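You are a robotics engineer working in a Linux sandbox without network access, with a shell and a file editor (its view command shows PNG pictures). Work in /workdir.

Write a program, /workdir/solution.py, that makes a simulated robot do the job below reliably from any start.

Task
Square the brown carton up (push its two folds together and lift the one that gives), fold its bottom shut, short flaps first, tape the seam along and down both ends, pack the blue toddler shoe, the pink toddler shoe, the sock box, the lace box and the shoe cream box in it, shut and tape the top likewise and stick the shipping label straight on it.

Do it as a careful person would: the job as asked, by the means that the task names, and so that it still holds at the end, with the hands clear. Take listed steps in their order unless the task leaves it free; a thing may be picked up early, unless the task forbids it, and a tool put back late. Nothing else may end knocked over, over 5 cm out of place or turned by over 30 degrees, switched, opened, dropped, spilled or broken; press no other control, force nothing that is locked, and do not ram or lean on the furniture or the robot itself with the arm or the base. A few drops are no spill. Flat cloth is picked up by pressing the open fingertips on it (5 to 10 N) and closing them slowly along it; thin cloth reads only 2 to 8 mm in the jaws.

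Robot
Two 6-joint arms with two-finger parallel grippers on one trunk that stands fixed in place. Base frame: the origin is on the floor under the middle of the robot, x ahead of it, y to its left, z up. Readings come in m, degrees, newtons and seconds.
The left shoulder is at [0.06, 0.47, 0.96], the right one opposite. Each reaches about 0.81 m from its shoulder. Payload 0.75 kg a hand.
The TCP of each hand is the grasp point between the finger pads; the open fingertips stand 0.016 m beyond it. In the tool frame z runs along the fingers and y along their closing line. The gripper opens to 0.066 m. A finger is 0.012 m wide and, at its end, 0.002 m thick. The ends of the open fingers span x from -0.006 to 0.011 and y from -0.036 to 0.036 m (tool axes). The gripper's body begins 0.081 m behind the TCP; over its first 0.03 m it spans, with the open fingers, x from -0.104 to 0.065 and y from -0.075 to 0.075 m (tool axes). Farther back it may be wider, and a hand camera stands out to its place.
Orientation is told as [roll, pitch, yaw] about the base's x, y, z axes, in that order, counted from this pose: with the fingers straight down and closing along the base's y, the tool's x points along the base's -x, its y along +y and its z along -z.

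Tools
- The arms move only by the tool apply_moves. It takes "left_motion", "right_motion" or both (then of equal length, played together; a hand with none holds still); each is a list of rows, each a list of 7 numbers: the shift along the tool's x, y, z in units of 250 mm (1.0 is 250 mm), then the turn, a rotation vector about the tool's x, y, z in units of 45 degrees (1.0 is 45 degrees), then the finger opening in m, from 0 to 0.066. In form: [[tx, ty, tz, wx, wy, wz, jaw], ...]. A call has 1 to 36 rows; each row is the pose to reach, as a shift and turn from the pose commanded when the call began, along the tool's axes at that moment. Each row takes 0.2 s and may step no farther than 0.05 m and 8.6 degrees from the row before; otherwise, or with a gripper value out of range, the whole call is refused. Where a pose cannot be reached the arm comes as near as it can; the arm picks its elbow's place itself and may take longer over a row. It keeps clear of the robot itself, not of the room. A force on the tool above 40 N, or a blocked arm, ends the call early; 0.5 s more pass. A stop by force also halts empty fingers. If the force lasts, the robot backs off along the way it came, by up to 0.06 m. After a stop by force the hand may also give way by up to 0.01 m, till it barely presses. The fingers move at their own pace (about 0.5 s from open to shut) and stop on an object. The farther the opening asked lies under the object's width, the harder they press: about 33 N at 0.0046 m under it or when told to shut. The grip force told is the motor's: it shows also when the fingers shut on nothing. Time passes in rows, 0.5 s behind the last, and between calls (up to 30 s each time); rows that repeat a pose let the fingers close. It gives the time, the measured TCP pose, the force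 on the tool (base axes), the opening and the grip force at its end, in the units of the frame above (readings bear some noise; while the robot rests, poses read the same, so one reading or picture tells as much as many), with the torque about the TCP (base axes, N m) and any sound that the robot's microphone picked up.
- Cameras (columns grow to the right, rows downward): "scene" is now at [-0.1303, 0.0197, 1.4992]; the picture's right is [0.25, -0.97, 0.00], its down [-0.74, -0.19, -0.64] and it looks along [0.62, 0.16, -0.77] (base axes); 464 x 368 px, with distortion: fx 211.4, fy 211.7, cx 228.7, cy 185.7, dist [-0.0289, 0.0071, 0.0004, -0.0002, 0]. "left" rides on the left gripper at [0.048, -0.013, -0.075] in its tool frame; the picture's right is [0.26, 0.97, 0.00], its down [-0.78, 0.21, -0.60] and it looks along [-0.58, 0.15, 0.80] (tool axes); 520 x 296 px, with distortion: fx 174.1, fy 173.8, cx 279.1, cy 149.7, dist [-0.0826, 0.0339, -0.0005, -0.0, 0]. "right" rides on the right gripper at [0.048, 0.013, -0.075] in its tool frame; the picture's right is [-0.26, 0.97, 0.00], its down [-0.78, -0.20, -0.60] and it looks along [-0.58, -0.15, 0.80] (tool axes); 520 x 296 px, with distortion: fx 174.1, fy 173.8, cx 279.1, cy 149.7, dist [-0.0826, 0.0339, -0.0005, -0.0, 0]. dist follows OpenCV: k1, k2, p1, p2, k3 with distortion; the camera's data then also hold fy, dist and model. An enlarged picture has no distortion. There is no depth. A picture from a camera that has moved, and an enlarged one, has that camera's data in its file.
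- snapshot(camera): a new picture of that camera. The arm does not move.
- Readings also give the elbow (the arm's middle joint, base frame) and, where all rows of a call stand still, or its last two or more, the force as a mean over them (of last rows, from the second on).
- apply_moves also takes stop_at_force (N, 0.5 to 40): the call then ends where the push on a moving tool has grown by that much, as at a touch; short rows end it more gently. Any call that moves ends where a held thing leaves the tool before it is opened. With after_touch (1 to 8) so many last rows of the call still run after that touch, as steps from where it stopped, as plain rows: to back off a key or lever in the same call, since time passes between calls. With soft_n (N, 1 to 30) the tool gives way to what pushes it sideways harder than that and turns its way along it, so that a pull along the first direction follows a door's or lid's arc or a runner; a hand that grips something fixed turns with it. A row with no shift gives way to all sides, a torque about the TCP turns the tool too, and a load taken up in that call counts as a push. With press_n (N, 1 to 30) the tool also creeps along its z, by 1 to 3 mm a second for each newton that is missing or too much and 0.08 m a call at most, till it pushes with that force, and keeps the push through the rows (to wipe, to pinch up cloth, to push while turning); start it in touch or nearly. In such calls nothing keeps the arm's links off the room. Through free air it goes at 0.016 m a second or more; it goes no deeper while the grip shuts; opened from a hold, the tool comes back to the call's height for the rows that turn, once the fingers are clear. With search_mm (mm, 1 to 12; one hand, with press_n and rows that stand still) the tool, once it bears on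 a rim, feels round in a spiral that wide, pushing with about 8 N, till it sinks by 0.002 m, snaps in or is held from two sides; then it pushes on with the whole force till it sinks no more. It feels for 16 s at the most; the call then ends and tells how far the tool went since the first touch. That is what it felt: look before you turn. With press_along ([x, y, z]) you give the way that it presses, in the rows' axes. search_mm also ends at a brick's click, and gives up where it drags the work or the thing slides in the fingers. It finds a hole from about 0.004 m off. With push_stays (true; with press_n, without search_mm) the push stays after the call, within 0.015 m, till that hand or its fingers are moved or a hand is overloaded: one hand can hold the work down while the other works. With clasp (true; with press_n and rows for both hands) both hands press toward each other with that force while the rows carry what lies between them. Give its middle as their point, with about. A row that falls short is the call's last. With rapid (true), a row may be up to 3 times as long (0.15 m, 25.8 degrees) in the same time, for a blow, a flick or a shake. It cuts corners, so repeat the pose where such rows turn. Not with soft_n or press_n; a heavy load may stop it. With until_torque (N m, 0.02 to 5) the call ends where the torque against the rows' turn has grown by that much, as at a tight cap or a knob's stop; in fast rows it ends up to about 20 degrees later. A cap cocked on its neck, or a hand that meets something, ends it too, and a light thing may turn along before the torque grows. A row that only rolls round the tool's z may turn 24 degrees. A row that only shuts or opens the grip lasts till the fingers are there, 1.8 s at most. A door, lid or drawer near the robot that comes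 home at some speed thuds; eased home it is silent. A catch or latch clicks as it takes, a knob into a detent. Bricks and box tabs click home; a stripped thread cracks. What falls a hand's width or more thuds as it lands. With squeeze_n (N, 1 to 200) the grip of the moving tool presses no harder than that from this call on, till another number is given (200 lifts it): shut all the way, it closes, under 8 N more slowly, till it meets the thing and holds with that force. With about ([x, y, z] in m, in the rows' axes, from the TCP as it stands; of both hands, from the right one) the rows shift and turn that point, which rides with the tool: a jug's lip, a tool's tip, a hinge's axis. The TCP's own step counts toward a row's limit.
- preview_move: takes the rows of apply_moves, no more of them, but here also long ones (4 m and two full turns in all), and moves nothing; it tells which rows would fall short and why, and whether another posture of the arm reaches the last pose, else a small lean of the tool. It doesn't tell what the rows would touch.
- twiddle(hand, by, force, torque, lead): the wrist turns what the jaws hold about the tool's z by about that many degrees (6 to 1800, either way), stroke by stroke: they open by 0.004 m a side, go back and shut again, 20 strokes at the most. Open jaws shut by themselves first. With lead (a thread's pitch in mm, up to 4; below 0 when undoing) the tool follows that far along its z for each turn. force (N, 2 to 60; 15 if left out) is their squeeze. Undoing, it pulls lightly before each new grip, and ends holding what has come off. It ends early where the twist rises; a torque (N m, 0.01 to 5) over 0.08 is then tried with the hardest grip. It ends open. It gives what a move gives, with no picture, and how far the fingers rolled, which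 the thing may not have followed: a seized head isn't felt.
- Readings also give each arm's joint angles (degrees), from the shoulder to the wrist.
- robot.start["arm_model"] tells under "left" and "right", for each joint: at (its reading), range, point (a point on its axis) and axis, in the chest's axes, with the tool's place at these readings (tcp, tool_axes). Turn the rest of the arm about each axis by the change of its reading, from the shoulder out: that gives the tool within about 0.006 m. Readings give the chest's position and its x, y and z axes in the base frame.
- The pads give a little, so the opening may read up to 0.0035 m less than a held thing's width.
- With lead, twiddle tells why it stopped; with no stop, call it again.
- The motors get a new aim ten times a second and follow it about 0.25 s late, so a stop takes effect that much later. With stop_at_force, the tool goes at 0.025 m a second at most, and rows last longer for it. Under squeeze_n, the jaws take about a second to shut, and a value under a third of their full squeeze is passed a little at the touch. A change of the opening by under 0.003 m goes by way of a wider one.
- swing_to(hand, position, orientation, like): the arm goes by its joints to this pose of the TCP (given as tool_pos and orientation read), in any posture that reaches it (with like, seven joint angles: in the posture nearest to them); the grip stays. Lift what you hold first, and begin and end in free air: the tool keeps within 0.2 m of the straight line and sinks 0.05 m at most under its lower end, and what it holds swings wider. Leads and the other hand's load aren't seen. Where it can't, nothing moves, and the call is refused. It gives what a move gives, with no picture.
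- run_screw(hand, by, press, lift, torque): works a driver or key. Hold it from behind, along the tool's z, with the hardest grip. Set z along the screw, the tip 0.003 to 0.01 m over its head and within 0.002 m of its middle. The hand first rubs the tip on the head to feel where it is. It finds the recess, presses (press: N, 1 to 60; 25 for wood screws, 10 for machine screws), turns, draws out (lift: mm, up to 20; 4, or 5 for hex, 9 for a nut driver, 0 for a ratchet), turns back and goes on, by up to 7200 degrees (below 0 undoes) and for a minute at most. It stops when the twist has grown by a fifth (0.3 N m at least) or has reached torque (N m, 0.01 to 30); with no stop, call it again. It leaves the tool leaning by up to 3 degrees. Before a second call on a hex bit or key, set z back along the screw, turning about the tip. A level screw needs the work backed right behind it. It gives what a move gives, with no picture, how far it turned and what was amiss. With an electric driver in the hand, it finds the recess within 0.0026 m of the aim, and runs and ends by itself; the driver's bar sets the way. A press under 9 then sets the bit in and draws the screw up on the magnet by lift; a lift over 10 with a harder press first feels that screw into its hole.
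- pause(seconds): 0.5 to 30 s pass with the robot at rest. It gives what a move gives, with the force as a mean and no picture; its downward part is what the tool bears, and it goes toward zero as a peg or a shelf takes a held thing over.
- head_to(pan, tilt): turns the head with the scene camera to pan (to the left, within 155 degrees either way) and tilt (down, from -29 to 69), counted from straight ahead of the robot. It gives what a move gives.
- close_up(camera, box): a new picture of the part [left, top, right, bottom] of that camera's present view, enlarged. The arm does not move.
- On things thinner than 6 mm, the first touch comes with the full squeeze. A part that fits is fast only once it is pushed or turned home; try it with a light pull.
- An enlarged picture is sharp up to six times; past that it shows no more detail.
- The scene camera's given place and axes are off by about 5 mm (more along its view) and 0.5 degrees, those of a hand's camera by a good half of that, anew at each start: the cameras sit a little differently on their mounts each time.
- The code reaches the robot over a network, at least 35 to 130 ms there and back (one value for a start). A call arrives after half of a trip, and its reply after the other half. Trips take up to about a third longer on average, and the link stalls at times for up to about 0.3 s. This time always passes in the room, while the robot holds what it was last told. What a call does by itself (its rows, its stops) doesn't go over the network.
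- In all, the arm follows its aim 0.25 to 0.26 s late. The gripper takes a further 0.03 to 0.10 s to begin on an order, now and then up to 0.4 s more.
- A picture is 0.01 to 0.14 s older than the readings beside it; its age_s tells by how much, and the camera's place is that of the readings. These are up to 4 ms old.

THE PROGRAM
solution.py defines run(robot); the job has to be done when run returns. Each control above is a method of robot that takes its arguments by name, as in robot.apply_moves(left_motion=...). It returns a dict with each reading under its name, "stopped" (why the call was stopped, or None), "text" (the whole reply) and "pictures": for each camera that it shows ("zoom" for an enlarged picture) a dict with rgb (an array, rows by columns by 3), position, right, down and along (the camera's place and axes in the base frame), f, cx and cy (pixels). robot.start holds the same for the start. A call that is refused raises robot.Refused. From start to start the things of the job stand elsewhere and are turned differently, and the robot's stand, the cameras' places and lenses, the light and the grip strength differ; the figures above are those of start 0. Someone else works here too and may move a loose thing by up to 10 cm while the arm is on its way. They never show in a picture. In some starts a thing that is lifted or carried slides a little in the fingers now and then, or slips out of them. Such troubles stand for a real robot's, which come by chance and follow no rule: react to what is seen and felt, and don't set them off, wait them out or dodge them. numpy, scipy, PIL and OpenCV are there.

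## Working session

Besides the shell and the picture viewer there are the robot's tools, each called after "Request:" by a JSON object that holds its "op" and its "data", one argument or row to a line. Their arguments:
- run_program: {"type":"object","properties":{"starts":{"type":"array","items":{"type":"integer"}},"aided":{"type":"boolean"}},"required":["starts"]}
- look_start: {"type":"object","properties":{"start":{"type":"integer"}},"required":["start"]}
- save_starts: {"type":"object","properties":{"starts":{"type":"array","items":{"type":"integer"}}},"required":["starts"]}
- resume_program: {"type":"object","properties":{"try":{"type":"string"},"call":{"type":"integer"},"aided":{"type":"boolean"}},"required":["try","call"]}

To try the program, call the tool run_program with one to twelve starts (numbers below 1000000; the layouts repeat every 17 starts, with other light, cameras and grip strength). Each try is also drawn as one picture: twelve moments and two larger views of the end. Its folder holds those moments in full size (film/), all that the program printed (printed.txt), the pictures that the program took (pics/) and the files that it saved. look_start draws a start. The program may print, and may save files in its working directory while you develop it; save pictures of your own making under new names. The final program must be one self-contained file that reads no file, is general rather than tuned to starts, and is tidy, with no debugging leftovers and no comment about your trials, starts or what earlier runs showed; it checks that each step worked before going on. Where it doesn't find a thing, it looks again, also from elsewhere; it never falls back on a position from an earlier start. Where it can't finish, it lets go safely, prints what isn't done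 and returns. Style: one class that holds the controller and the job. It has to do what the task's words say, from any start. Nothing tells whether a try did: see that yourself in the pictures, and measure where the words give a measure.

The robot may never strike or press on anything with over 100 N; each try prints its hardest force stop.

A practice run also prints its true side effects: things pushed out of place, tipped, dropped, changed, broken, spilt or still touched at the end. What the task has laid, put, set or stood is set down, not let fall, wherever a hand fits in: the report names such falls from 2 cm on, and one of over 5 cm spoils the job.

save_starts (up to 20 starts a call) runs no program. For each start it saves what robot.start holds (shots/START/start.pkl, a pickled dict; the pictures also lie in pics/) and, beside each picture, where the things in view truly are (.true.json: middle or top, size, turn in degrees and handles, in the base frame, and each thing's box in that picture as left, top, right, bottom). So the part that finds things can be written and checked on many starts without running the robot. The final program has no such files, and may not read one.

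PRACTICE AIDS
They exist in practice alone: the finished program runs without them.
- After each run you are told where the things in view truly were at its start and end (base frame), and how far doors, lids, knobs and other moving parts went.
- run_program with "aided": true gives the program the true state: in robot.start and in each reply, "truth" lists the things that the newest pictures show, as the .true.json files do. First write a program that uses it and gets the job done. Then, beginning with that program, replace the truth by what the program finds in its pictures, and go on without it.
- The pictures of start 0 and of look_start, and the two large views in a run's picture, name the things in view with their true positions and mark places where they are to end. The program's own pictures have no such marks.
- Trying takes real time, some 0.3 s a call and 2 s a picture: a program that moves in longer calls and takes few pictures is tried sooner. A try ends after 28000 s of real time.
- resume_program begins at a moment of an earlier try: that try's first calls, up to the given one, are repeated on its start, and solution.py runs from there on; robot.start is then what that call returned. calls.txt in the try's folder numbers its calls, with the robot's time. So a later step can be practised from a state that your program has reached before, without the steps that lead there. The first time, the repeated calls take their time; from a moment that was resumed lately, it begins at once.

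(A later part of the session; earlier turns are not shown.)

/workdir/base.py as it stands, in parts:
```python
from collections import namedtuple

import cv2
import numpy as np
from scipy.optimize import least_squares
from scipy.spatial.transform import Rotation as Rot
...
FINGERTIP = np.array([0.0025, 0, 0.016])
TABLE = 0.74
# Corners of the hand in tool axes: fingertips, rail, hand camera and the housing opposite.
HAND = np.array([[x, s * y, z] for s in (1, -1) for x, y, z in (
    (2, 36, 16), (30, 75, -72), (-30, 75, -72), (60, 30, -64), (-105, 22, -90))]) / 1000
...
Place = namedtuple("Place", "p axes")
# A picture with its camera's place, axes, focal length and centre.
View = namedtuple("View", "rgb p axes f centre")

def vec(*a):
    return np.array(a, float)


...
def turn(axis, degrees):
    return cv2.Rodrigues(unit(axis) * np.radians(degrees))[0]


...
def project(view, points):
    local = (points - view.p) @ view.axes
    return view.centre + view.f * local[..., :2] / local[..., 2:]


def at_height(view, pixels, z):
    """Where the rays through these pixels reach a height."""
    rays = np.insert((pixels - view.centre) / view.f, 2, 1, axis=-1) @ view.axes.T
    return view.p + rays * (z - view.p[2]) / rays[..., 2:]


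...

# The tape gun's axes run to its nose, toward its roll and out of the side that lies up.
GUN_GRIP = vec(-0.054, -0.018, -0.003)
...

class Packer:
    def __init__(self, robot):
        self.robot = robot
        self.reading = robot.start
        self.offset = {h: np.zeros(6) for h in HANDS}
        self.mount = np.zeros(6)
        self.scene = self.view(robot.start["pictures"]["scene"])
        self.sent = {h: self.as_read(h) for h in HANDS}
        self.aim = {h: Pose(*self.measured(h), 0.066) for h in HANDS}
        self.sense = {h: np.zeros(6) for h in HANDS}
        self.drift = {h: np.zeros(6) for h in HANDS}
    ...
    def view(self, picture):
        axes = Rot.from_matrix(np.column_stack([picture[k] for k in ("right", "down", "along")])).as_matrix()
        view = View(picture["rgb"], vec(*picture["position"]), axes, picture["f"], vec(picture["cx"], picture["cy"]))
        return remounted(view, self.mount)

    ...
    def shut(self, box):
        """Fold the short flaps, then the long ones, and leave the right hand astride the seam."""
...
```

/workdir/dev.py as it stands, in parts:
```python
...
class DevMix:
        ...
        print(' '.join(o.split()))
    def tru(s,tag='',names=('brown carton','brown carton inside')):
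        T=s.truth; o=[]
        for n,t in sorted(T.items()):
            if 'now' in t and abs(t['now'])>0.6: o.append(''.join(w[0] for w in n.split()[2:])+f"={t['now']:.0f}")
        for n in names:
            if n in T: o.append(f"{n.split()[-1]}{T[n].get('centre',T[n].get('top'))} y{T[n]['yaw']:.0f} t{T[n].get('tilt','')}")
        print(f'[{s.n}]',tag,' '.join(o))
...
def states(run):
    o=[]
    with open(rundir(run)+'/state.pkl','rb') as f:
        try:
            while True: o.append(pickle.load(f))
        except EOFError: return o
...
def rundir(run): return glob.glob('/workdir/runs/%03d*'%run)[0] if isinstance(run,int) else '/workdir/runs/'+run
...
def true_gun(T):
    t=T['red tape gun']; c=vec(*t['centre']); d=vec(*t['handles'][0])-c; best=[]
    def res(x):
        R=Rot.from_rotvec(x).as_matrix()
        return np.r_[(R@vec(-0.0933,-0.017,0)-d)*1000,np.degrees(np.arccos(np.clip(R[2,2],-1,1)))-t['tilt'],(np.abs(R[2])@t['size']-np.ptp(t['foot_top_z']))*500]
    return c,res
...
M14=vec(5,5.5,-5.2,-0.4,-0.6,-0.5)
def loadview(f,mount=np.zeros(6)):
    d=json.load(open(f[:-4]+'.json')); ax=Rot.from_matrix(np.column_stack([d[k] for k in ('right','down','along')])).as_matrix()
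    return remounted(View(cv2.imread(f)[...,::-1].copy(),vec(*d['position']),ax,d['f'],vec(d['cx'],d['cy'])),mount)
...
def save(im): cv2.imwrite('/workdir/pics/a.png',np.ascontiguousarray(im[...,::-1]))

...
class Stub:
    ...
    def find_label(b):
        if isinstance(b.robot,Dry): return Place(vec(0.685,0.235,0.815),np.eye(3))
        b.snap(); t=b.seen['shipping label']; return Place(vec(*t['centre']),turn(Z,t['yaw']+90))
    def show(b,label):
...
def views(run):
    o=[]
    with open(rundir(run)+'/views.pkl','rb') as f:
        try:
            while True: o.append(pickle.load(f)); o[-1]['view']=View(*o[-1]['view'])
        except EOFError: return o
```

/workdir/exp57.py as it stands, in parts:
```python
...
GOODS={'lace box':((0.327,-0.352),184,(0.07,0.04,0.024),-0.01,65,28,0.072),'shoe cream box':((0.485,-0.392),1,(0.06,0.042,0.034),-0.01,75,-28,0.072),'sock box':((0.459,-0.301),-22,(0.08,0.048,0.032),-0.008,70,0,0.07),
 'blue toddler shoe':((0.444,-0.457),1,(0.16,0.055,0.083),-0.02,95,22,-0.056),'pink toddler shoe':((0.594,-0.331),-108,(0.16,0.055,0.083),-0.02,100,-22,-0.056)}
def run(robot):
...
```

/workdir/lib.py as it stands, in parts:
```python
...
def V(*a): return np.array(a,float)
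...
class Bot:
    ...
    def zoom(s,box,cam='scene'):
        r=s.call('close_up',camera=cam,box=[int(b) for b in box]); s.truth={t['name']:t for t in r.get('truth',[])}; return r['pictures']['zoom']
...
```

View /workdir/pics/a.png

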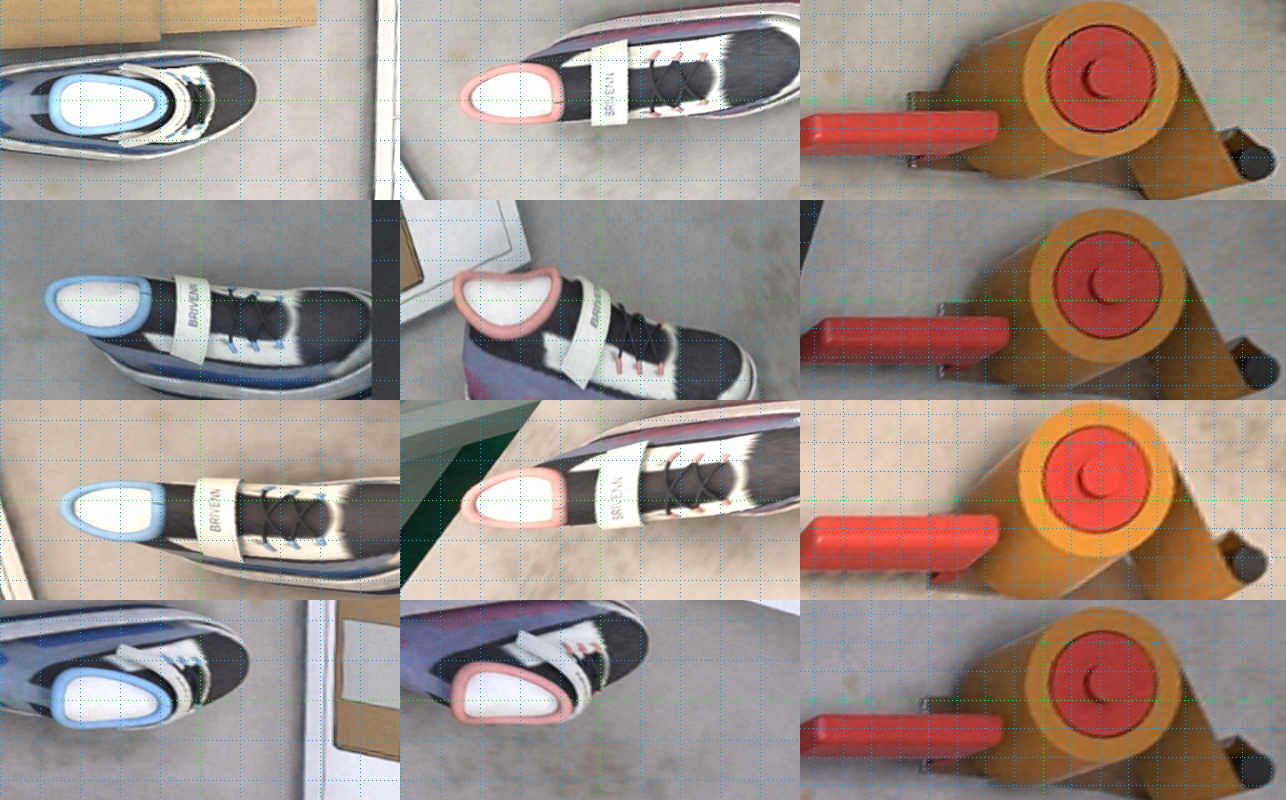

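```bash
cd /workdir && python3 - <<'E'
s=open('base.py').read()
def rep(a,b):
    global s
    assert s.count(a)==1,a
    s=s.replace(a,b)
rep("from collections import namedtuple\n","from collections import namedtuple\nfrom itertools import product\n")
rep("# The tape gun's axes run",'''# Kinds of pixel: ranges of hue, saturation and brightness against the bench. Later ones go first.
KINDS = {
    "other": (0, 360, 0, 1, 0, 9), "bench": (0, 360, 0, 0.2, 0.55, 9), "white": (0, 360, 0, 0.2, 1.12, 9),
    "dark": (0, 360, 0, 1, 0, 0.55), "violet": (200, 360, 0.2, 1, 0.25, 0.9), "blue": (185, 225, 0.13, 0.6, 0.8, 9),
    "pink": (335, 380, 0.17, 0.5, 0.8, 9), "brown": (22, 46, 0.19, 1, 0.2, 9), "tape": (24, 42, 0.56, 1, 0.2, 9),
    "red": (350, 371, 0.48, 1, 0.3, 9), "orange": (11, 25, 0.5, 1, 0.4, 9), "yellow": (44, 68, 0.3, 1, 0.5, 9),
    "green": (110, 157, 0.3, 1, 0.2, 9)}
# A convex piece of a thing: the kinds of pixel that speak for it, those that say nothing, and its weight.
Part = namedtuple("Part", "corners fitting neutral weight", defaults=("dark", 1))


def kinds(rgb, bench):
    hsv = cv2.cvtColor(cv2.GaussianBlur((rgb / bench).astype(np.float32), None, 0.6), cv2.COLOR_RGB2HSV)
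    hue, saturation, value = cv2.split(hsv)
    found = np.zeros(hue.shape, np.uint8)
    for i, (h0, h1, s0, s1, v0, v1) in enumerate(KINDS.values()):
        found[((hue - h0) % 360 <= h1 - h0) & (saturation >= s0) & (saturation <= s1) & (value >= v0) & (value <= v1)] = i
    return found


def among(names):
    return np.array([kind in names for kind in KINDS])


def block(xs, ys, zs):
    return np.array(list(product(xs, ys, zs)), float)


def drum(x, y, rx, ry, zs):
    return np.array([(x + rx * c, y + ry * s, z) for c, s in map(cs, range(0, 360, 20)) for z in zs])


def tally(view, parts, place):
    """For each part, drawn over the ones before it, how many pixels of each kind it covers."""
    outlines = [project(view, place.p + part.corners @ place.axes.T) for part in parts]
    every, size = np.vstack(outlines), view.kinds.shape[::-1]
    low = np.clip(every.min(axis=0), 0, np.subtract(size, 1)).astype(int)
    high = np.clip(every.max(axis=0) + 2, low + 1, size).astype(int)
    seen = view.kinds[low[1]:high[1], low[0]:high[0]]
    drawn = np.zeros(seen.shape, np.uint8)
    for i, outline in enumerate(outlines):
        cv2.fillConvexPoly(drawn, cv2.convexHull((16 * (outline - low)).clip(-1e5, 1e5).astype(np.int32)), i + 1, shift=4)
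    return cv2.calcHist([drawn, seen.copy()], [0, 1], None, [len(parts), len(KINDS)], [1, len(parts) + 1, 0, len(KINDS)])


def worth(parts):
    return np.array([p.weight * (2.0 * among(p.fitting) + (among(p.neutral) & ~among(p.fitting)) - 1) for p in parts])


def fit(view, model, guesses, doubt=0):
    """The numbers for which model(numbers), parts and their place, fits best; a step of 1 is a small change."""
    values = worth(model(guesses[0])[0])

    def score(x):
        return (tally(view, *model(x)) * values).sum() - np.sum(doubt * x * x)

    def climb(x):
        for step in (8, 3):
            x = minimize(lambda x: -score(x), x, method="Nelder-Mead", options=dict(
                initial_simplex=x + step * np.eye(len(x) + 1, len(x)), xatol=0.2, fatol=50, maxfev=120 * len(x))).x
        return x

    return max(map(climb, sorted(guesses, key=score)[-3:]), key=score)


def likeness(view, parts, place):
    """Of the weighted pixels that the parts cover, the shares that speak for them and against them."""
    counts, values = tally(view, parts, place), worth(parts)
    whole = 1 + counts.sum(axis=1) @ [part.weight for part in parts]
    return (counts * values.clip(0)).sum() / whole, (counts * (-values).clip(0)).sum() / whole


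def nudged(place, x):
    """A place shifted on the bench by x[0], x[1] millimetres and turned by x[2] half degrees."""
    return Place(place.p + vec(x[0], x[1], 0) / 1000, turn(Z, x[2] / 2) @ place.axes)


def shoe(colour):
    sole = np.vstack([drum(-0.05, 0, 0.029, 0.022, [0]), drum(0.035, 0, 0.044, 0.029, [0])])
    welt, collar = sole * (0.95, 0.9, 1) + 0.026 * Z, drum(-0.047, 0, 0.029, 0.015, [0.079])
    return [Part(np.vstack([sole, sole + 0.024 * Z]), "dark violet red", "bench white pink brown", 0.5),
            Part(np.vstack([welt, block([-0.01], [-0.012, 0.012], [0.068])]), "dark violet", "white blue"),
            Part(np.vstack([welt[:18], collar]), "dark violet", "white blue pink"),
            Part(collar, colour, "white", 5),
            Part(drum(-0.047, 0, 0.021, 0.01, [0.079]), "white", "bench " + colour, 2)]


def packet(colour, length, width, height):
    return Good(colour, length, width, height,
                [Part(block([-length / 2, length / 2], [-width / 2, width / 2], [0, height]), colour, "dark white")])


# A good's place is the middle of its foot, with x along its length.
Good = namedtuple("Good", "colour length width height parts")
GOODS = {"blue shoe": Good("blue", 0.16, 0.06, 0.083, shoe("blue")),
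         "pink shoe": Good("pink", 0.16, 0.06, 0.083, shoe("pink")),
         "sock box": packet("orange", 0.08, 0.048, 0.032),
         "lace box": packet("yellow", 0.07, 0.04, 0.024),
         "shoe cream box": packet("green", 0.06, 0.042, 0.034)}
FLAT = [Part(block([-0.139, 0.139], [-0.211, 0.211], [0.004, 0.011]), "brown", "dark violet")]
LABEL = [Part(block([-0.057, 0.057], [-0.038, 0.038], [0]), "white bench", "", 2)]
FEEDER = [Part(block([-0.033, 0.085], [-0.06, 0.06], [-0.075, 0]), "dark violet")] + LABEL
GUN = [Part(drum(0.037, 0.012, 0.054, 0.054, [-0.024, 0.024]), "tape", "dark brown red orange"),
       Part(drum(0.037, 0.012, 0.037, 0.037, [0.026]), "red", "dark orange"),
       Part(block([-0.153, -0.033], [-0.03, -0.006], [-0.016, 0.016]), "red", "dark orange pink")]
# The tape gun's axes run''')
rep("import least_squares","import least_squares, minimize")
rep('''# A picture with its camera's place, axes, focal length and centre.
View = namedtuple("View", "rgb p axes f centre")''','''# A picture with its camera's place, axes, focal length and centre, and the kind of each pixel.
View = namedtuple("View", "rgb p axes f centre kinds", defaults=(None,))''')
rep('''

class Packer:''','''

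def bench_colour(view):
    u, v = project(view, block(np.arange(0.3, 0.6, 0.01), np.arange(-0.25, 0.55, 0.01), [TABLE])).astype(int).T
    colours = view.rgb[v, u] + 1.0
    return np.median(colours[colours[:, 2] >= np.percentile(colours[:, 2], 60)], axis=0)


def follow(view, parts, place):
    """The place near a known one where the parts fit best."""
    return nudged(place, fit(view, lambda x: (parts, nudged(place, x)), [np.zeros(3)]))


def search(view, parts, colour, height, area):
    """The best place for the parts, tried about the pixels of a colour within an area of the bench; or None."""
    mark = next(part for part in parts if colour == part.fitting.split()[0]).corners.mean(axis=0)
    points = at_height(view, np.argwhere(among(colour)[view.kinds])[:, ::-1], height + mark[2])
    points = points[((points[:, :2] > area[0]) & (points[:, :2] < area[1])).all(axis=1)]
    if len(points) < 8:
        return None
    chance, origin = np.random.default_rng(0), Place(height * Z, np.eye(3))
    guesses = [np.r_[1000 * (point - turn(Z, yaw) @ mark)[:2], 2 * yaw]
               for point, yaw in zip(chance.choice(points, 1500), chance.uniform(-180, 180, 1500))]
    return nudged(origin, fit(view, lambda x: (parts, nudged(origin, x)), guesses))


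class Packer:''')
open('base.py','w').write(s)
E
cat > v1.py <<'E'
from dev import *
cv2.setNumThreads(1)
N={'blue shoe':'blue toddler shoe','pink shoe':'pink toddler shoe'}
def one(s):
    VV=views(f'074_start{s}'); V=[v['view'] for v in VV if v['who']=='run']; T={}
    for v in VV: T.update(v['truth'])
    g=bench_colour(V[0]); V=[v._replace(kinds=kinds(v.rgb,g)) for v in V]; o=f'{s:2}'; t0=time.time()
    def rep(v,parts,P,c,yaw,sym):
        A=turn(Z,yaw); d=(np.degrees(np.arctan2(P.axes[1,0],P.axes[0,0]))-yaw+sym/2)%sym-sym/2; e=(P.p[:2]-c[:2])*1000; l=likeness(v,parts,P)
        return f" |{e[0]:3.0f}{e[1]:3.0f}{d:3.0f} {l[0]*100:.0f}/{l[1]*100:<2.0f}"
    for i,(n,G) in enumerate(GOODS.items()):
        t=T[N.get(n,n)]; P=search(V[3 if t['centre'][1]>-0.3 else 4],G.parts,G.colour,TABLE,((0.17,-0.7),(0.66,0.3))); P=follow(V[5+i],G.parts,P)
        o+=rep(V[5+i],G.parts,P,t['centre'],t['yaw']+90*(i>1),360 if i<2 else 180)
    t=T['shipping label']; P=search(V[0],FEEDER,'white',0.815,((0.5,0.1),(0.88,0.58))); P=follow(V[10],FEEDER,P); o+=rep(V[10],FEEDER,P,t['centre'],t['yaw']+90,360)
    t=T['red tape gun']; P=search(V[0],GUN,'red',0.769,((0.2,0.2),(0.7,0.85))); P=follow(V[11],GUN,P); o+=rep(V[11],GUN,P,t['centre'],t['yaw'],360)
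    t=T['brown carton inside']; c=vec(*t['top'])+turn(Z,t['yaw']+90)@vec(0.05,-0.085,0); P=search(V[0],FLAT,'brown',TABLE,((0.2,-0.2),(0.65,0.5))); P=follow(V[2 if c[1]<.3 else 1],FLAT,P); o+=rep(V[2],FLAT,P,c,t['yaw']+90,180)
    return o+f' {time.time()-t0:.0f}s'
from multiprocessing import Pool
with Pool(2) as p: print('\n'.join(p.map(one,(0,1,4,5,8,11,13,15,16,31))))
E
OMP_NUM_THREADS=1 python3 v1.py
```

```text
 0 |226-480 62 0/0  |-270 34-52 0/0  | -1 -1 -0 56/15 | -1 -1  2 57/18 | -1 -1 -0 63/14 | -0  2  0 92/8  | -1  1  1 86/5  | -3 -2  1 99/1  2s
 1 |-185-203103 0/0  |-93-15177 71/12 | -1  1 -1 65/16 | -0 -2 -2 21/51 | -1  0  1 65/15 | -5 -0  1 93/7  | -6 -6 -0 76/8  | -5 -3  1 97/2  2s
 4 |  2 -1  3 53/19 |-281163-141 0/0  |  4 -1 -2 59/19 |  5 -3  2 58/22 |  3 -1 -0 50/14 |  3  0 -0 94/6  |  3 -4 -0 85/3  |  3 -3  1 87/1  2s
 5 |200446  8 0/0  |-306235117 0/0  |  0  1  1 54/37 |  0  1 -1 50/41 |  1  1  1 63/30 | 44  5-178 70/30 | -5  0  0 83/4  | -2 -0  2 88/2  2s
 8 |  4 -1  1 66/10 |  6 -3  7 49/20 |  7 -3 -0 63/16 |  6 -2  0 66/12 |  7 -2  0 65/13 | 11  1  0 94/6  |  6 -2 -0 85/3  |  5 -1  1 98/2  2s
11 | -7  1  2 60/15 |-247 -0176 0/0  | -3  0  1 60/15 | -1  1 -1 57/22 | -1  2 -0 55/13 | -7  3  1 94/6  |-11 -4 -0 83/5  | -8  0  1 95/2  2s
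13 |-334-84-87 0/0  |-315304-13 0/0  | -0  1 -3 50/47 | -2  2  0 26/63 | -0  2  3 65/32 | 88-88125 73/27 | -2 -0  0 84/3  | -3  1  1 98/1  2s
15 |-341276-121 0/0  |  1  0 -1 67/11 |  2  0 -0 66/15 |  1 -1 -0 66/12 |  1 -0 -2 61/17 |  0  0  0 94/6  |  2 -2 -1 84/3  | -0  0  1 98/2  2s
16 |-281-76 71 0/0  | 20-94-167 53/29 |  1 -4  0 57/19 |  2 -4 -2 57/16 | -0 -3 -1 47/13 |  4 -5 -1 95/5  |  5 -5 -0 85/3  |  2 -2  1 96/2  2s
31 |-213-58-112 0/0  |  0  3  9 57/17 |  2  1 -1 60/17 |  1  0  1 64/13 |  1  1  1 68/13 | -4  6  1 94/6  | -6  3  0 79/8  | -2  3  1 98/2  2s
```

```bash
cd /workdir && cat >> dev.py <<'E'
PAL=dict(other=(0,255,255),bench=(150,150,150),white=(255,255,255),dark=(0,0,0),violet=(90,0,160),blue=(80,160,255),pink=(255,150,200),brown=(150,110,50),tape=(255,170,0),red=(255,0,0),orange=(255,90,0),yellow=(255,255,0),green=(0,200,0),hidden=(0,70,70),grey=(80,80,80))
def paint(v): return np.array([PAL[k] for k in KINDS],np.uint8)[v.kinds]
def overlay(v,parts,P,im=None):
    im=(v.rgb if im is None else im).copy()
    for p in parts: cv2.polylines(im,[cv2.convexHull((16*project(v,P.p+p.corners@P.axes.T)).astype(np.int32))],True,(0,255,0),1,cv2.LINE_AA,4)
    return im
def sheet(ims,cols,w):
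    ims=[cv2.resize(i,(w,int(w*.8)),interpolation=cv2.INTER_AREA) for i in ims]; ims+=[ims[0]*0]*(-len(ims)%cols)
    save(np.vstack([np.hstack(ims[i:i+cols]) for i in range(0,len(ims),cols)]))
E
python3 - <<'E'
from dev import *
ims=[]
for s in (0,1,5,13,16,31):
    V=[v['view'] for v in views(f'074_start{s}') if v['who']=='run']
    g=bench_colour(V[0]); V=[v._replace(kinds=kinds(v.rgb,g)) for v in V]
    ims+=[paint(V[3 if s!=31 else 4]),paint(V[6])]
sheet(ims,4,380)
E
```

```text
(no output)
```

View /workdir/pics/a.png

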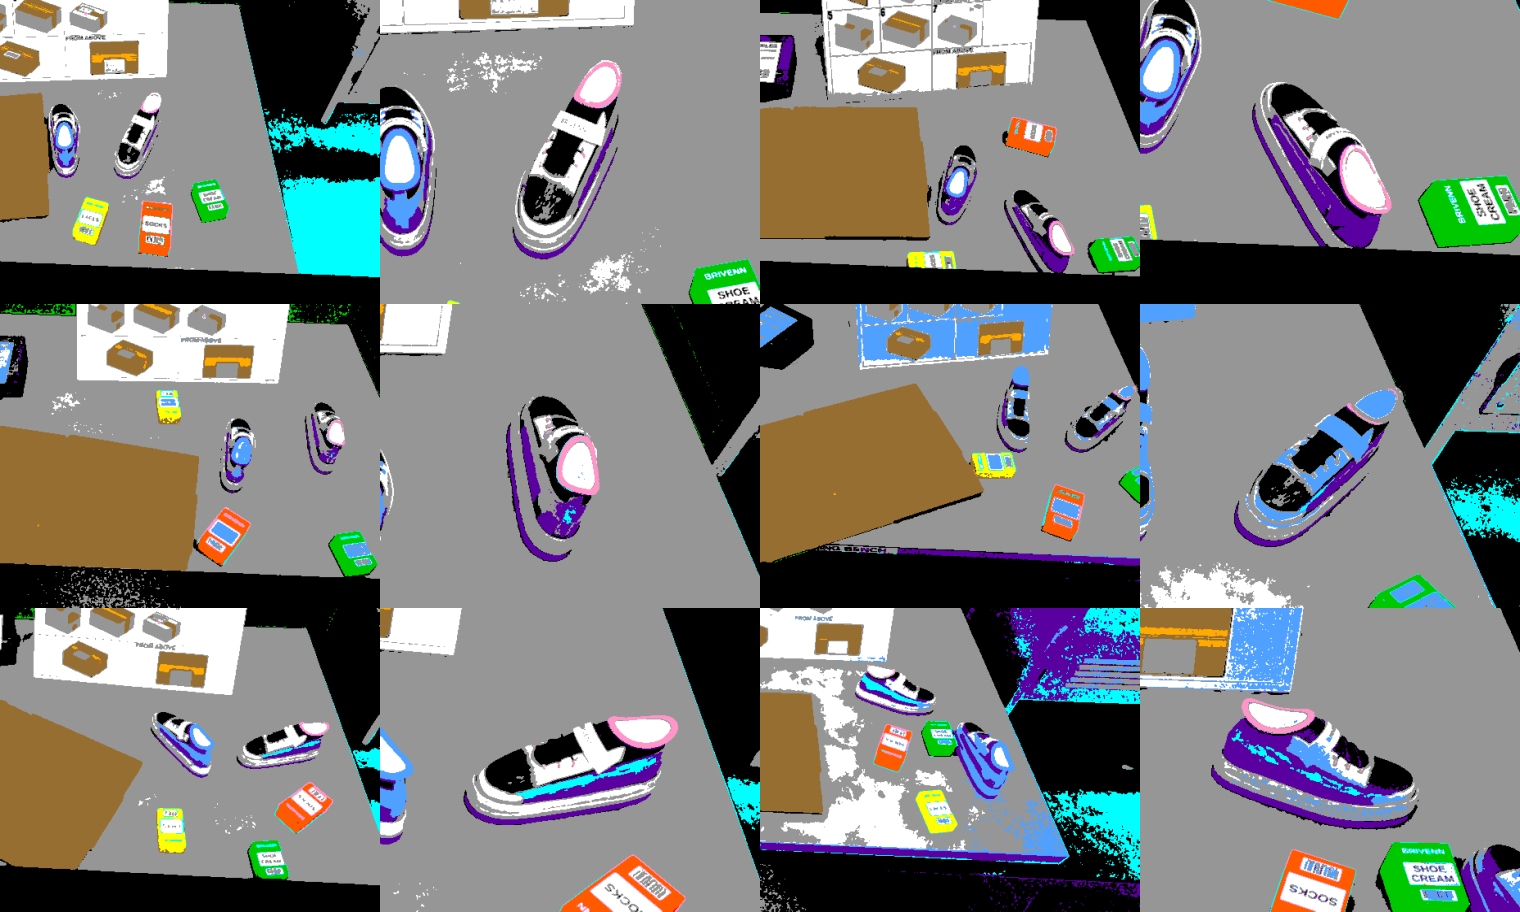

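```bash
cd /workdir && python3 - <<'E'
s=open('base.py').read()
def rep(a,b):
    global s
    assert s.count(a)==1,a
    s=s.replace(a,b)
def cut(a,b,n):
    global s
    i=s.index(a); j=s.index(b,i); s=s[:i]+n+s[j:]
cut("KINDS = {","# A convex",'''KINDS = {
    "other": (0, 360, 0, 1, 0, 2), "bench": (0, 360, 0, 0.2, 0.55, 2), "white": (0, 360, 0, 0.2, 1.12, 2),
    "dark": (0, 360, 0, 1, 0, 0.55), "violet": (200, 360, 0.2, 1, 0.25, 2), "blue": (185, 215, 0.15, 0.6, 0.85, 2),
    "pink": (335, 380, 0.15, 0.5, 0.8, 2), "brown": (22, 46, 0.19, 1, 0.2, 2), "tape": (24, 42, 0.54, 1, 0.2, 2),
    "red": (350, 371, 0.48, 1, 0.3, 2), "orange": (11, 25, 0.5, 1, 0.4, 2), "yellow": (44, 68, 0.3, 1, 0.5, 2),
    "green": (110, 157, 0.3, 1, 0.25, 2)}
''')
cut("def kinds(","def among",'''def kinds(rgb, bench):
    ceiling = min(1.15, 250 / bench.max())
    relative = cv2.GaussianBlur(np.minimum(rgb / bench, ceiling).astype(np.float32), None, 0.6)
    hue, saturation, value = cv2.split(cv2.cvtColor(relative, cv2.COLOR_RGB2HSV))
    value[value > 0.99 * ceiling] = 1.15
    found = np.zeros(hue.shape, np.uint8)
    for i, (h0, h1, s0, s1, v0, v1) in enumerate(KINDS.values()):
        found[((hue - h0) % 360 <= h1 - h0) & (saturation >= s0) & (saturation <= s1) & (value >= v0) & (value <= v1)] = i
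    return found


def sorted_out(view, bench):
    """The view with the kinds of its pixels, judged against the bench as this very picture shows it."""
    pale = view.rgb[among("bench white")[kinds(view.rgb, bench)]]
    own = np.median(pale, axis=0) if len(pale) > 20000 else bench
    return view._replace(kinds=kinds(view.rgb, own * np.sqrt(bench.sum() / own.sum())))


''')
cut("def shoe(","def packet",'''def shoe(colour):
    sole = np.vstack([drum(-0.05, 0, 0.029, 0.022, [0]), drum(0.035, 0, 0.044, 0.029, [0])])
    welt, collar = sole * (0.95, 0.9, 1) + 0.026 * Z, drum(-0.047, 0, 0.029, 0.015, [0.079])
    return [Part(np.vstack([sole * (1.2, 1.6, 1), collar * (1.2, 1.6, 1.1)]), "bench", "white brown", 0.3),
            Part(sole * (1, 1.05, 1), "dark violet red", "brown"),
            Part(np.vstack([sole + 0.008 * Z, sole + 0.025 * Z]), "white bench", "blue", 0.4),
            Part(np.vstack([welt, block([-0.01], [-0.012, 0.012], [0.068]), drum(0.045, 0, 0.02, 0.018, [0.037])]),
                 "dark violet", "white blue", 0.7),
            Part(np.vstack([welt[:18], collar]), "dark violet", "white blue pink", 0.7),
            Part(collar, colour, "white", 5),
            Part(drum(-0.047, 0, 0.021, 0.01, [0.079]), "white", "bench " + colour, 2)]


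''')
rep('''"white bench", "", 2)]''','''"white", "bench", 3)]''')
rep("drum(0.037, 0.012, 0.054","drum(0.035, 0.011, 0.054"); rep("drum(0.037, 0.012, 0.037","drum(0.035, 0.011, 0.037")
open('base.py','w').write(s)
E
cat > ed.py <<'E'
class Ed:
    def __init__(s,f='/workdir/base.py'): s.f=f; s.s=open(f).read()
    def __enter__(s): return s
    def __exit__(s,t,*a):
        if t is None: open(s.f,'w').write(s.s)
    def rep(s,a,b,n=1):
        assert s.s.count(a)==n,(s.s.count(a),a); s.s=s.s.replace(a,b)
    def cut(s,a,b,n):
        assert s.s.count(a)==1,(s.s.count(a),a); i=s.s.index(a); j=s.s.index(b,i+1) if b else len(s.s); s.s=s.s[:i]+n+s.s[j:]
E
sed -i 's/v._replace(kinds=kinds(v.rgb,g))/sorted_out(v,g)/' v1.py; OMP_NUM_THREADS=1 python3 v1.py
```

```text
 0 | -2 -0  2 59/20 | -3  0  0 58/19 | -1 -1 -0 55/19 | -1 -1  1 54/20 | -1 -1 -1 62/22 | -0  1  1 71/12 | -0  2  1 83/6  | -3 -2  1 99/1  2s
 1 | -1 -1  1 54/16 |-94-12174 59/20 | -1  0 -2 65/17 | 48-90  1 0/0  | -0 -0  2 64/22 | -5 -0  1 72/8  | -4 -4  0 79/7  | -5 -2  1 97/2  2s
 4 |  4 -2  4 60/22 |  5 -4  4 64/25 |  4 -1 -1 58/19 |  6 -3  2 51/26 |  3 -1 -0 49/20 |  4 -0 -0 77/6  |  5 -4  0 86/3  |  3 -2  1 87/1  2s
 5 |  1  2  1 61/19 |-284218-151 0/0  |  0  1  1 54/18 |  0  2 -2 49/25 |  1  1  0 62/21 | -4  4  1 69/15 | -3  1  1 85/5  |  0  0  3 89/5  2s
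 8 |  5 -2  2 60/22 |  8 -3  4 59/13 |  7 -2 -0 61/17 |  6 -2  1 56/20 |  6 -2 -1 64/19 | 10  1  0 78/6  |  8 -0 -0 86/4  |  5 -0  1 98/2  2s
11 | -7  3  1 63/18 | -2  2  1 64/12 | -2  1  1 60/18 | -1  1 -1 47/31 | -1  2 -0 54/24 | -7  3  1 76/6  | -9 -2  0 85/6  | -8  1  1 94/2  2s
13 | -2  1  4 69/20 |-23 20  7 42/33 | -0  1 -2 53/27 | -2  2  1 24/47 | -0  2  3 63/25 |-153-165-89 33/0  | -0  0  0 86/3  | -3 -0  1 98/1  2s
15 |-370303-103 0/0  |  1 -0  1 69/11 |  2 -0  1 65/16 |  1 -1 -0 62/15 |  0 -0 -3 61/23 |  1  1  0 76/9  |  3 -1 -1 84/5  | -1  0  1 98/2  2s
16 |  1 -2 -1 66/15 | -1 -2 -1 62/18 |  1 -4  0 59/19 |  2 -4 -2 54/19 | -0 -3 -0 46/21 |  4 -5 -1 78/5  |  7 -4  0 86/4  |  3 -2  1 95/2  2s
31 |  3  1 -0 64/15 |  1  3  8 66/15 |  1  1 -1 60/18 |  1  0  1 64/14 |  1  1  1 68/18 | -2  6  1 73/10 | -3  4  1 79/6  | -3  3  1 98/2  2s
```

```bash
cd /workdir && python3 - <<'E'
from dev import *
ims=[]
for s,n,k in ((1,'pink',3),(5,'pink',4),(13,'pink',4),(15,'blue',3),(31,'pink',4)):
    VV=views(f'074_start{s}'); V=[v['view'] for v in VV if v['who']=='run']; T={}
    for v in VV: T.update(v['truth'])
    g=bench_colour(V[0]); v=sorted_out(V[k],g); G=GOODS[n+' shoe']; t=T[n+' toddler shoe']
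    P=search(v,G.parts,n,TABLE,((0.17,-0.7),(0.66,0.3))); Q=follow(v,G.parts,Place(vec(*t['centre'][:2],TABLE),turn(Z,t['yaw'])))
    for p in (P,Q): print(s,(tally(v,G.parts,p)*worth(G.parts)).sum(1).round())
    ims+=[overlay(v,G.parts,P,paint(v))]
w=sorted_out(V[6],g); ims[-1]=overlay(w,G.parts,follow(w,G.parts,Q))
V=[v['view'] for v in views('074_start13') if v['who']=='run']; ims.append(paint(sorted_out(V[0],bench_colour(V[0]))))
sheet(ims,3,400)
E
```

```text
1 [ 128.  103. -107. 1083.  516.  855.  892.]
1 [415. 144. 156. 171. 554. 730. 876.]
5 [ -83.  106. -177. 1140. -472. -315.  506.]
5 [ 495.   51.  221. -104.  -76.  410.  530.]
13 [ 741. -224.  237. -160.  -21. -275.   -8.]
13 [ 618.   -4.  231.   30.  -26. -500.  288.]
15 [-370.   45. -160. 2167.   51.    0.    0.]
15 [441.  -3. 176.  46. 323. 720. 494.]
31 [ 460.   51.  291.  228.  290. -140.  376.]
31 [ 455.   77.  295.  218.  289. -140.  358.]
```

View /workdir/pics/a.png

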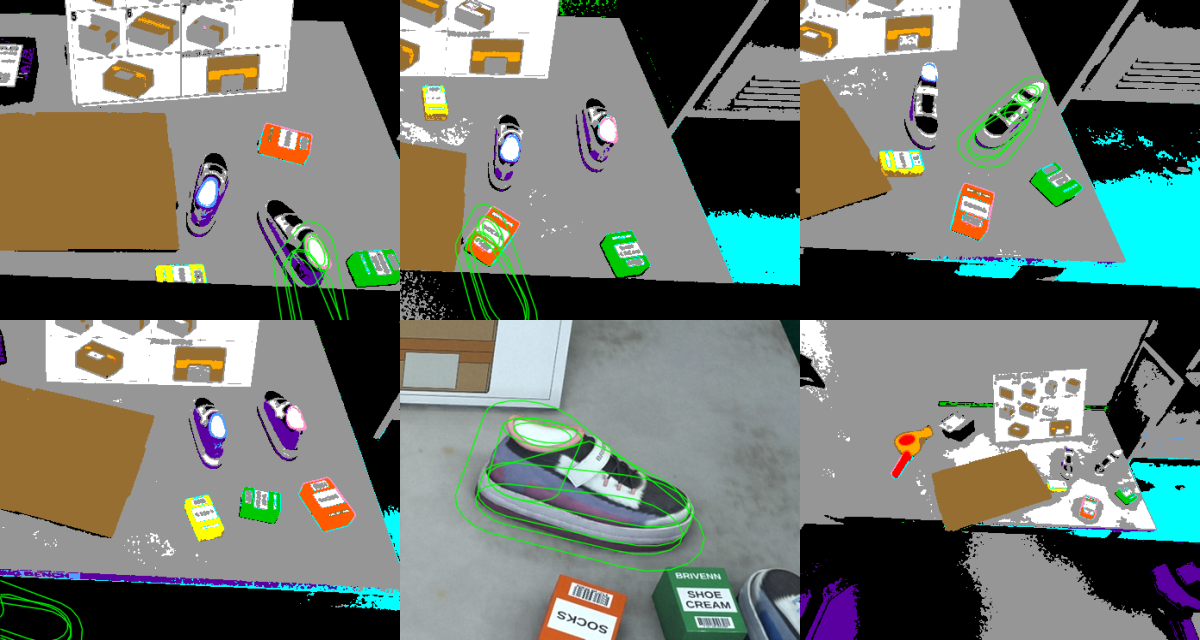

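```bash
cd /workdir && cat > v2.py <<'E'
from dev import *
D=[]
for s in (0,1,4,5,8,11,13,15,16,31):
    VV=views(f'074_start{s}'); V=[v['view'] for v in VV if v['who']=='run']; T={}
    for v in VV: T.update(v['truth'])
    g=bench_colour(V[0])
    if s<12 or s==16:
        v=sorted_out(V[3],g); r=[]
        for u in (200,330):
            k=np.nonzero(v.kinds[:,u]==1)[0]; k=k[k<345].max(); r.append(at_height(v,vec(u,k),0.835)[0])
        print(s,np.round(r,3),end=' ')
    for i,n in enumerate(('blue','pink')):
        t=T[n+' toddler shoe']; v=sorted_out(V[5+i],g); P=Place(vec(*t['centre'][:2],TABLE),turn(Z,t['yaw']))
        sh={0:(-1,0),1:(-1,0),4:(4,-2),5:(0,1),8:(7,-2),11:(-3,1),13:(-1,2),15:(1,0),16:(1,-3),31:(1,1)}[s]
        D.append((v,n,nudged(P,vec(*sh,0))))
def model(c,x):
    x=x/1000
    sole=np.vstack([drum(x[0],0,x[1],x[2],[0]),drum(x[3],0,x[4],x[5],[0])]); sole[:,2]+=x[6]*(sole[:,0].clip(0)/0.08)**2
    welt=sole*(x[7]*10,x[8]*20,1)+x[9]*Z; collar=drum(x[10],0,x[11],x[12],[x[13],x[14]])
    return [Part(np.vstack([drum(0,0,0.11,0.055,[0]),drum(-0.04,0,0.06,0.04,[0.09])]), "bench white", "brown", 0.5),
            Part(sole, "dark violet red", "brown"),
            Part(np.vstack([sole + x[15] * Z, sole + x[9] * Z]), "white bench", "blue", 0.5),
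            Part(np.vstack([welt, block([x[16]], [-x[17], x[17]], [x[18]]), drum(x[19], 0, 0.02, x[20], [x[21]])]),"dark violet", "white blue", 0.7),
            Part(np.vstack([welt[:18], collar]), "dark violet", "white blue pink", 0.7),
            Part(collar, c, "", 1.5),
            Part(drum(x[10], 0, x[22], x[23], [x[14]]), "white", "bench", 0.7)]
x=vec(-50,29,22,35,44,29,5,95,45,26,-47,29,15,75,80,8,-10,12,68,45,18,37,21,10)
def f(x): return sum((tally(v,m,P)*worth(m)).sum() for v,n,P in D for m in [model(n,x)])
best=f(x); print(best)
for step in (3,3,2,2,1,1,1):
    for i in range(len(x)):
        for g in (1,-1):
            y=x.copy(); y[i]+=g*step; s=f(y)
            if s>best: best,x=s,y; break
print(best,x)
E
python3 v2.py
```

```text
0 [0.176 0.176] 1 [0.2   0.176] 4 [0.18 0.18] 5 [0.176 0.178] 8 [0.181 0.183] 11 [0.174 0.175] 16 [0.178 0.185] 273966.4
316324.80000000005 [-50.  29.  20.  23.  47.  29.   5.  93.  42.  23. -44.  25.  12.  79.  77.   8. -16.   6.  73.  47.  11.  37.  24.  14.]
```

```bash
cd /workdir && python3 - <<'E'
from ed import *
with Ed() as e:
    e.cut("def shoe(","# A good's place",'''def shoe(colour):
    sole = np.vstack([drum(-0.05, 0, 0.029, 0.02, [0]), drum(0.026, 0, 0.048, 0.029, [0.002])])
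    welt, collar = sole * (0.95, 0.85, 1) + 0.023 * Z, drum(-0.046, 0, 0.028, 0.015, [0.076, 0.079])
    vamp = np.vstack([drum(-0.016, 0, 0.002, 0.007, [0.073]), drum(0.047, 0, 0.02, 0.012, [0.037])])
    return Good(colour, 0.16, 0.06, 0.083, [
        Part(np.vstack([drum(0, 0, 0.105, 0.05, [0]), drum(-0.04, 0, 0.055, 0.035, [0.09])]), "bench white", "brown", 0.5),
        Part(sole, "dark violet red", "brown"),
        Part(np.vstack([sole + 0.008 * Z, sole + 0.023 * Z]), "white bench", "blue", 0.5),
        Part(np.vstack([welt, vamp]), "dark violet", "white blue"),
        Part(np.vstack([welt[:18], collar]), "dark violet", "white blue pink"),
        Part(collar, colour, "white bench violet", 5),
        Part(drum(-0.046, 0, 0.019, 0.008, [0.079]), "white", "bench " + colour, 1.5)])


def packet(colour, length, width, height):
    body = block([-length / 2, length / 2], [-width / 2, width / 2], [0, height])
    return Good(colour, length, width, height,
                [Part(body, colour), Part(body[1::2] * (0.8, 0.8, 1), colour, " ".join(KINDS))])


''')
    e.rep('''Good("blue", 0.16, 0.06, 0.083, shoe("blue"))''','shoe("blue")'); e.rep('''Good("pink", 0.16, 0.06, 0.083, shoe("pink"))''','shoe("pink")')
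    e.rep('''KINDS = {
    "other"''','''KINDS = {
    "hidden": (0, 0, 0, 0, 0, 0), "other"''')
    e.rep('''    pale = view.rgb[among("bench white")[kinds(view.rgb, bench)]]
''','''    pixels = np.indices(view.rgb.shape[1::-1]).T
    shown = (at_height(view, pixels, DECK[1])[..., 0] > DECK[0]) | (view.p[0] > 0)
    pale = view.rgb[among("bench white")[kinds(view.rgb, bench)] & shown]
''')
    e.rep("kinds=kinds(view.rgb, own","kinds=shown * kinds(view.rgb, own")
    e.rep("(among(p.neutral) &",'(among(p.neutral + " hidden") &')
    e.rep("TABLE = 0.74\n","TABLE = 0.74\nDECK = 0.183, 0.835  # front edge and height of the robot's own deck\n")
    e.rep("    return np.median(colours[colours[:, 2] >= np.percentile(colours[:, 2], 60)], axis=0)","    return np.median(colours[colours[:, 2] >= np.percentile(colours[:, 2], 60)], axis=0)")
    e.rep("ceiling = min(1.15, 250 / bench.max())","ceiling = min(1.15, 253 / bench.max())")
    e.rep("    value[value > 0.99 * ceiling] = 1.15\n","    value = np.maximum(value, (rgb / bench).mean(axis=2))\n")
    e.rep('''"dark violet")] + LABEL''','''"dark violet", "")] + LABEL''')
    e.rep('''FEEDER = [Part(block''','''FEEDER = [Part(block([-0.05, 0.1], [-0.08, 0.08], [-0.075, 0]), "bench white", "brown", 0.5),
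          Part(block''')
E
OMP_NUM_THREADS=1 python3 v1.py
```

```text
 0 | -2 -3 -2 54/15 | -2 -1  0 62/12 | -2 -1 -0 55/9  | -2 -1  0 54/12 | -2 -1  0 62/7  | -1  1  1 82/11 | -0  2  1 83/6  | -3 -2  1 99/1  2s
 1 | -1  0  3 55/10 | -0  1  2 52/9  | -2 -0 -2 65/8  | -3 -0 -0 13/5  | -1 -0  2 62/6  | -5 -0  1 83/7  | -4 -4  0 78/6  | -5 -1  1 97/2  2s
 4 |  4 -0  3 63/15 |  4 -4  1 66/15 |-13  6-50 42/16 |  5 -2  2 51/20 |  3 -2 -0 45/4  |  4  0  0 84/6  |  5 -4  0 86/3  |  3 -2  1 86/1  2s
 5 |  1  3  2 61/13 |  3  3  2 65/14 | -0  1  1 54/9  |  2  2  0 49/18 |  1  1 -0 60/6  | -4  4  1 78/13 | -3  1  1 85/5  | -3 -0  2 85/1  2s
 8 |  7 -1  1 59/9  |  6 -2  2 66/8  |  7 -2 -0 61/9  |  6 -2  0 56/14 |  7 -1 -0 64/7  | 10  1  0 84/8  |  8 -0 -0 86/4  |  5 -1  1 98/1  2s
11 | -4  2  1 66/12 | -2  3  2 67/6  | -3 -0  0 59/9  | -2  1 -1 47/24 | -2  2 -0 54/7  | -8  3  1 83/9  | -9 -2  0 85/6  | -9  0  1 90/2  2s
13 | -0  3  2 72/13 | -3  5  3 58/17 | -1  1 -2 53/13 |  1  0-47 27/34 |  1  2  2 63/10 | -3  3  1 76/14 | -0  0  0 86/3  | -3  0  1 98/1  2s
15 |  1  0  2 72/8  |  1  1  2 71/4  |  2  0 -0 65/8  |  1 -0 -0 62/8  |  1 -0 -2 61/10 |  1  1  0 83/8  |  3 -1 -1 84/5  | -1  1  1 98/2  2s
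16 |  1 -3  1 69/8  | -0 -3  1 65/10 |  1 -5  0 59/9  |  2 -4 -2 53/12 | -1 -3 -0 40/4  |  3 -5 -1 83/8  |  7 -4  0 86/4  |  2 -2  1 95/2  2s
31 |  3  2  2 67/8  |  0  4  3 70/7  |  2  1 -1 60/7  |  1 -0  1 64/7  |  1  1  2 68/4  | -3  7  1 83/9  | -4  4  1 79/6  | -3  3  1 98/2  2s
```

```bash
cd /workdir && python3 - <<'E'
from ed import *
with Ed() as e:
    e.rep("[Part(body, colour), ",'[Part(body, colour, "dark brown tape red other"), ')
    e.rep("# A good's place",'''def carton(legs, rack, flaps):
    """A carton racked off square by some degrees, its upper flaps folded by these angles, its lower ones open or shut."""
    across, along = turn(Z, rack) @ X * 0.0885, 0.1285 * Y
    corners = [along - across, along + across, across - along, -across - along]
    pieces = [[corner - depth * Z for corner in corners for depth in (0.001, 0.196 if legs else 0.114)]]
    for a, b, angle, hinge in zip(corners, corners[1:] + corners[:1], flaps, (-0.005, -0.001) * 2):
        flap = turn(a - b, -angle) @ Z * 0.084
        pieces.append([end + hinge * Z + out for end in (a, b) for out in (0, flap)])
    return [Part(np.array(piece), "brown tape", "dark violet orange") for piece in pieces]


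# A good's place''')
E
cat > v3.py <<'E'
from dev import *
import sys
def pics(run):
    S=states(run); out=[]
    for f in sorted(glob.glob(rundir(run)+'/pics/*zoom.png')): out.append(f)
    return out
ims=[]
g=bench_colour(loadview('/workdir/shots/14/pics/000_scene.png'))
for run,i,c,yaw,legs,fl in ((24,0,(0.473,0.084,0.828),-2,1,0),(24,2,(0.359,0.1,0.881),-35,1,0),(24,4,(0.353,0.097,0.881),-36,1,0),(55,0,(0.358,0.11,0.881),-44,1,90),(55,-1,(0.384,0.116,0.797),-46,0,0),(68,-1,(0.413,0.087,0.797),-51,0,90),(68,6,(0.41,0.086,0.797),-47,0,90),(71,-1,(0.446,0.011,0.797),-86,0,90)):
    v=sorted_out(loadview(pics(run)[i],M14),g); A=turn(Z,yaw)@(turn(Y,-90) if c[2]==0.828 else np.eye(3)); T=Place(vec(*c)+0.0573*A[:,2],A)
    P0=nudged(T,vec(25,-20,20))
    model=lambda x:(carton(legs,x[3]/2-2,fl+2*x[4:]),nudged(P0,x))
    t=time.time(); P0=follow(v,*model(np.zeros(8))); x=fit(v,model,[np.zeros(8)],vec(0,0,0,1,1,1,1,1)); m,P=model(x)
    print(run,((P0.p-T.p)*1000).round(),((P.p-T.p)*1000).round(),round(np.degrees(np.arctan2(-P.axes[0,1],P.axes[1,1]))-yaw,1),x[3:].round(),np.round(likeness(v,m,P),2),round(time.time()-t,1)); ims.append(overlay(v,m,P))
sheet(ims,4,400)
E
python3 v3.py
```

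```text
24 [-6. -0.  0.] [-6.  0.  0.] 0.5 [-2.  1.  3.  2. -0.] [0.93 0.03] 0.1
24 [-8.  3.  0.] [-7.  3.  0.] -1.8 [-3.  0.  1.  1.  1.] [0.9  0.02] 0.2
24 [-4.  1.  0.] [-8.  1.  0.] -0.4 [ 7. 19. -1. -4. -0.] [0.92 0.02] 0.2
55 [-4.  6.  0.] [-6.  4.  0.] -0.7 [ 5.  0. -1.  0.  1.] [0.93 0.01] 0.1
55 [-5.  6.  0.] [-6.  5.  0.] -1.2 [9. 1. 0. 1. 1.] [0.95 0.01] 0.1
68 [-7.  4.  0.] [-7.  4.  0.] -0.0 [11.  3.  1.  0.  0.] [0.97 0.01] 0.1
68 [-4.  6.  0.] [-4.  4.  0.] -4.4 [ 9.  1.  2. -0.  0.] [0.87 0.02] 0.1
71 [-4.  4.  0.] [-4.  4.  0.] 0.4 [5. 1. 1. 1. 2.] [0.97 0.02] 0.1
```

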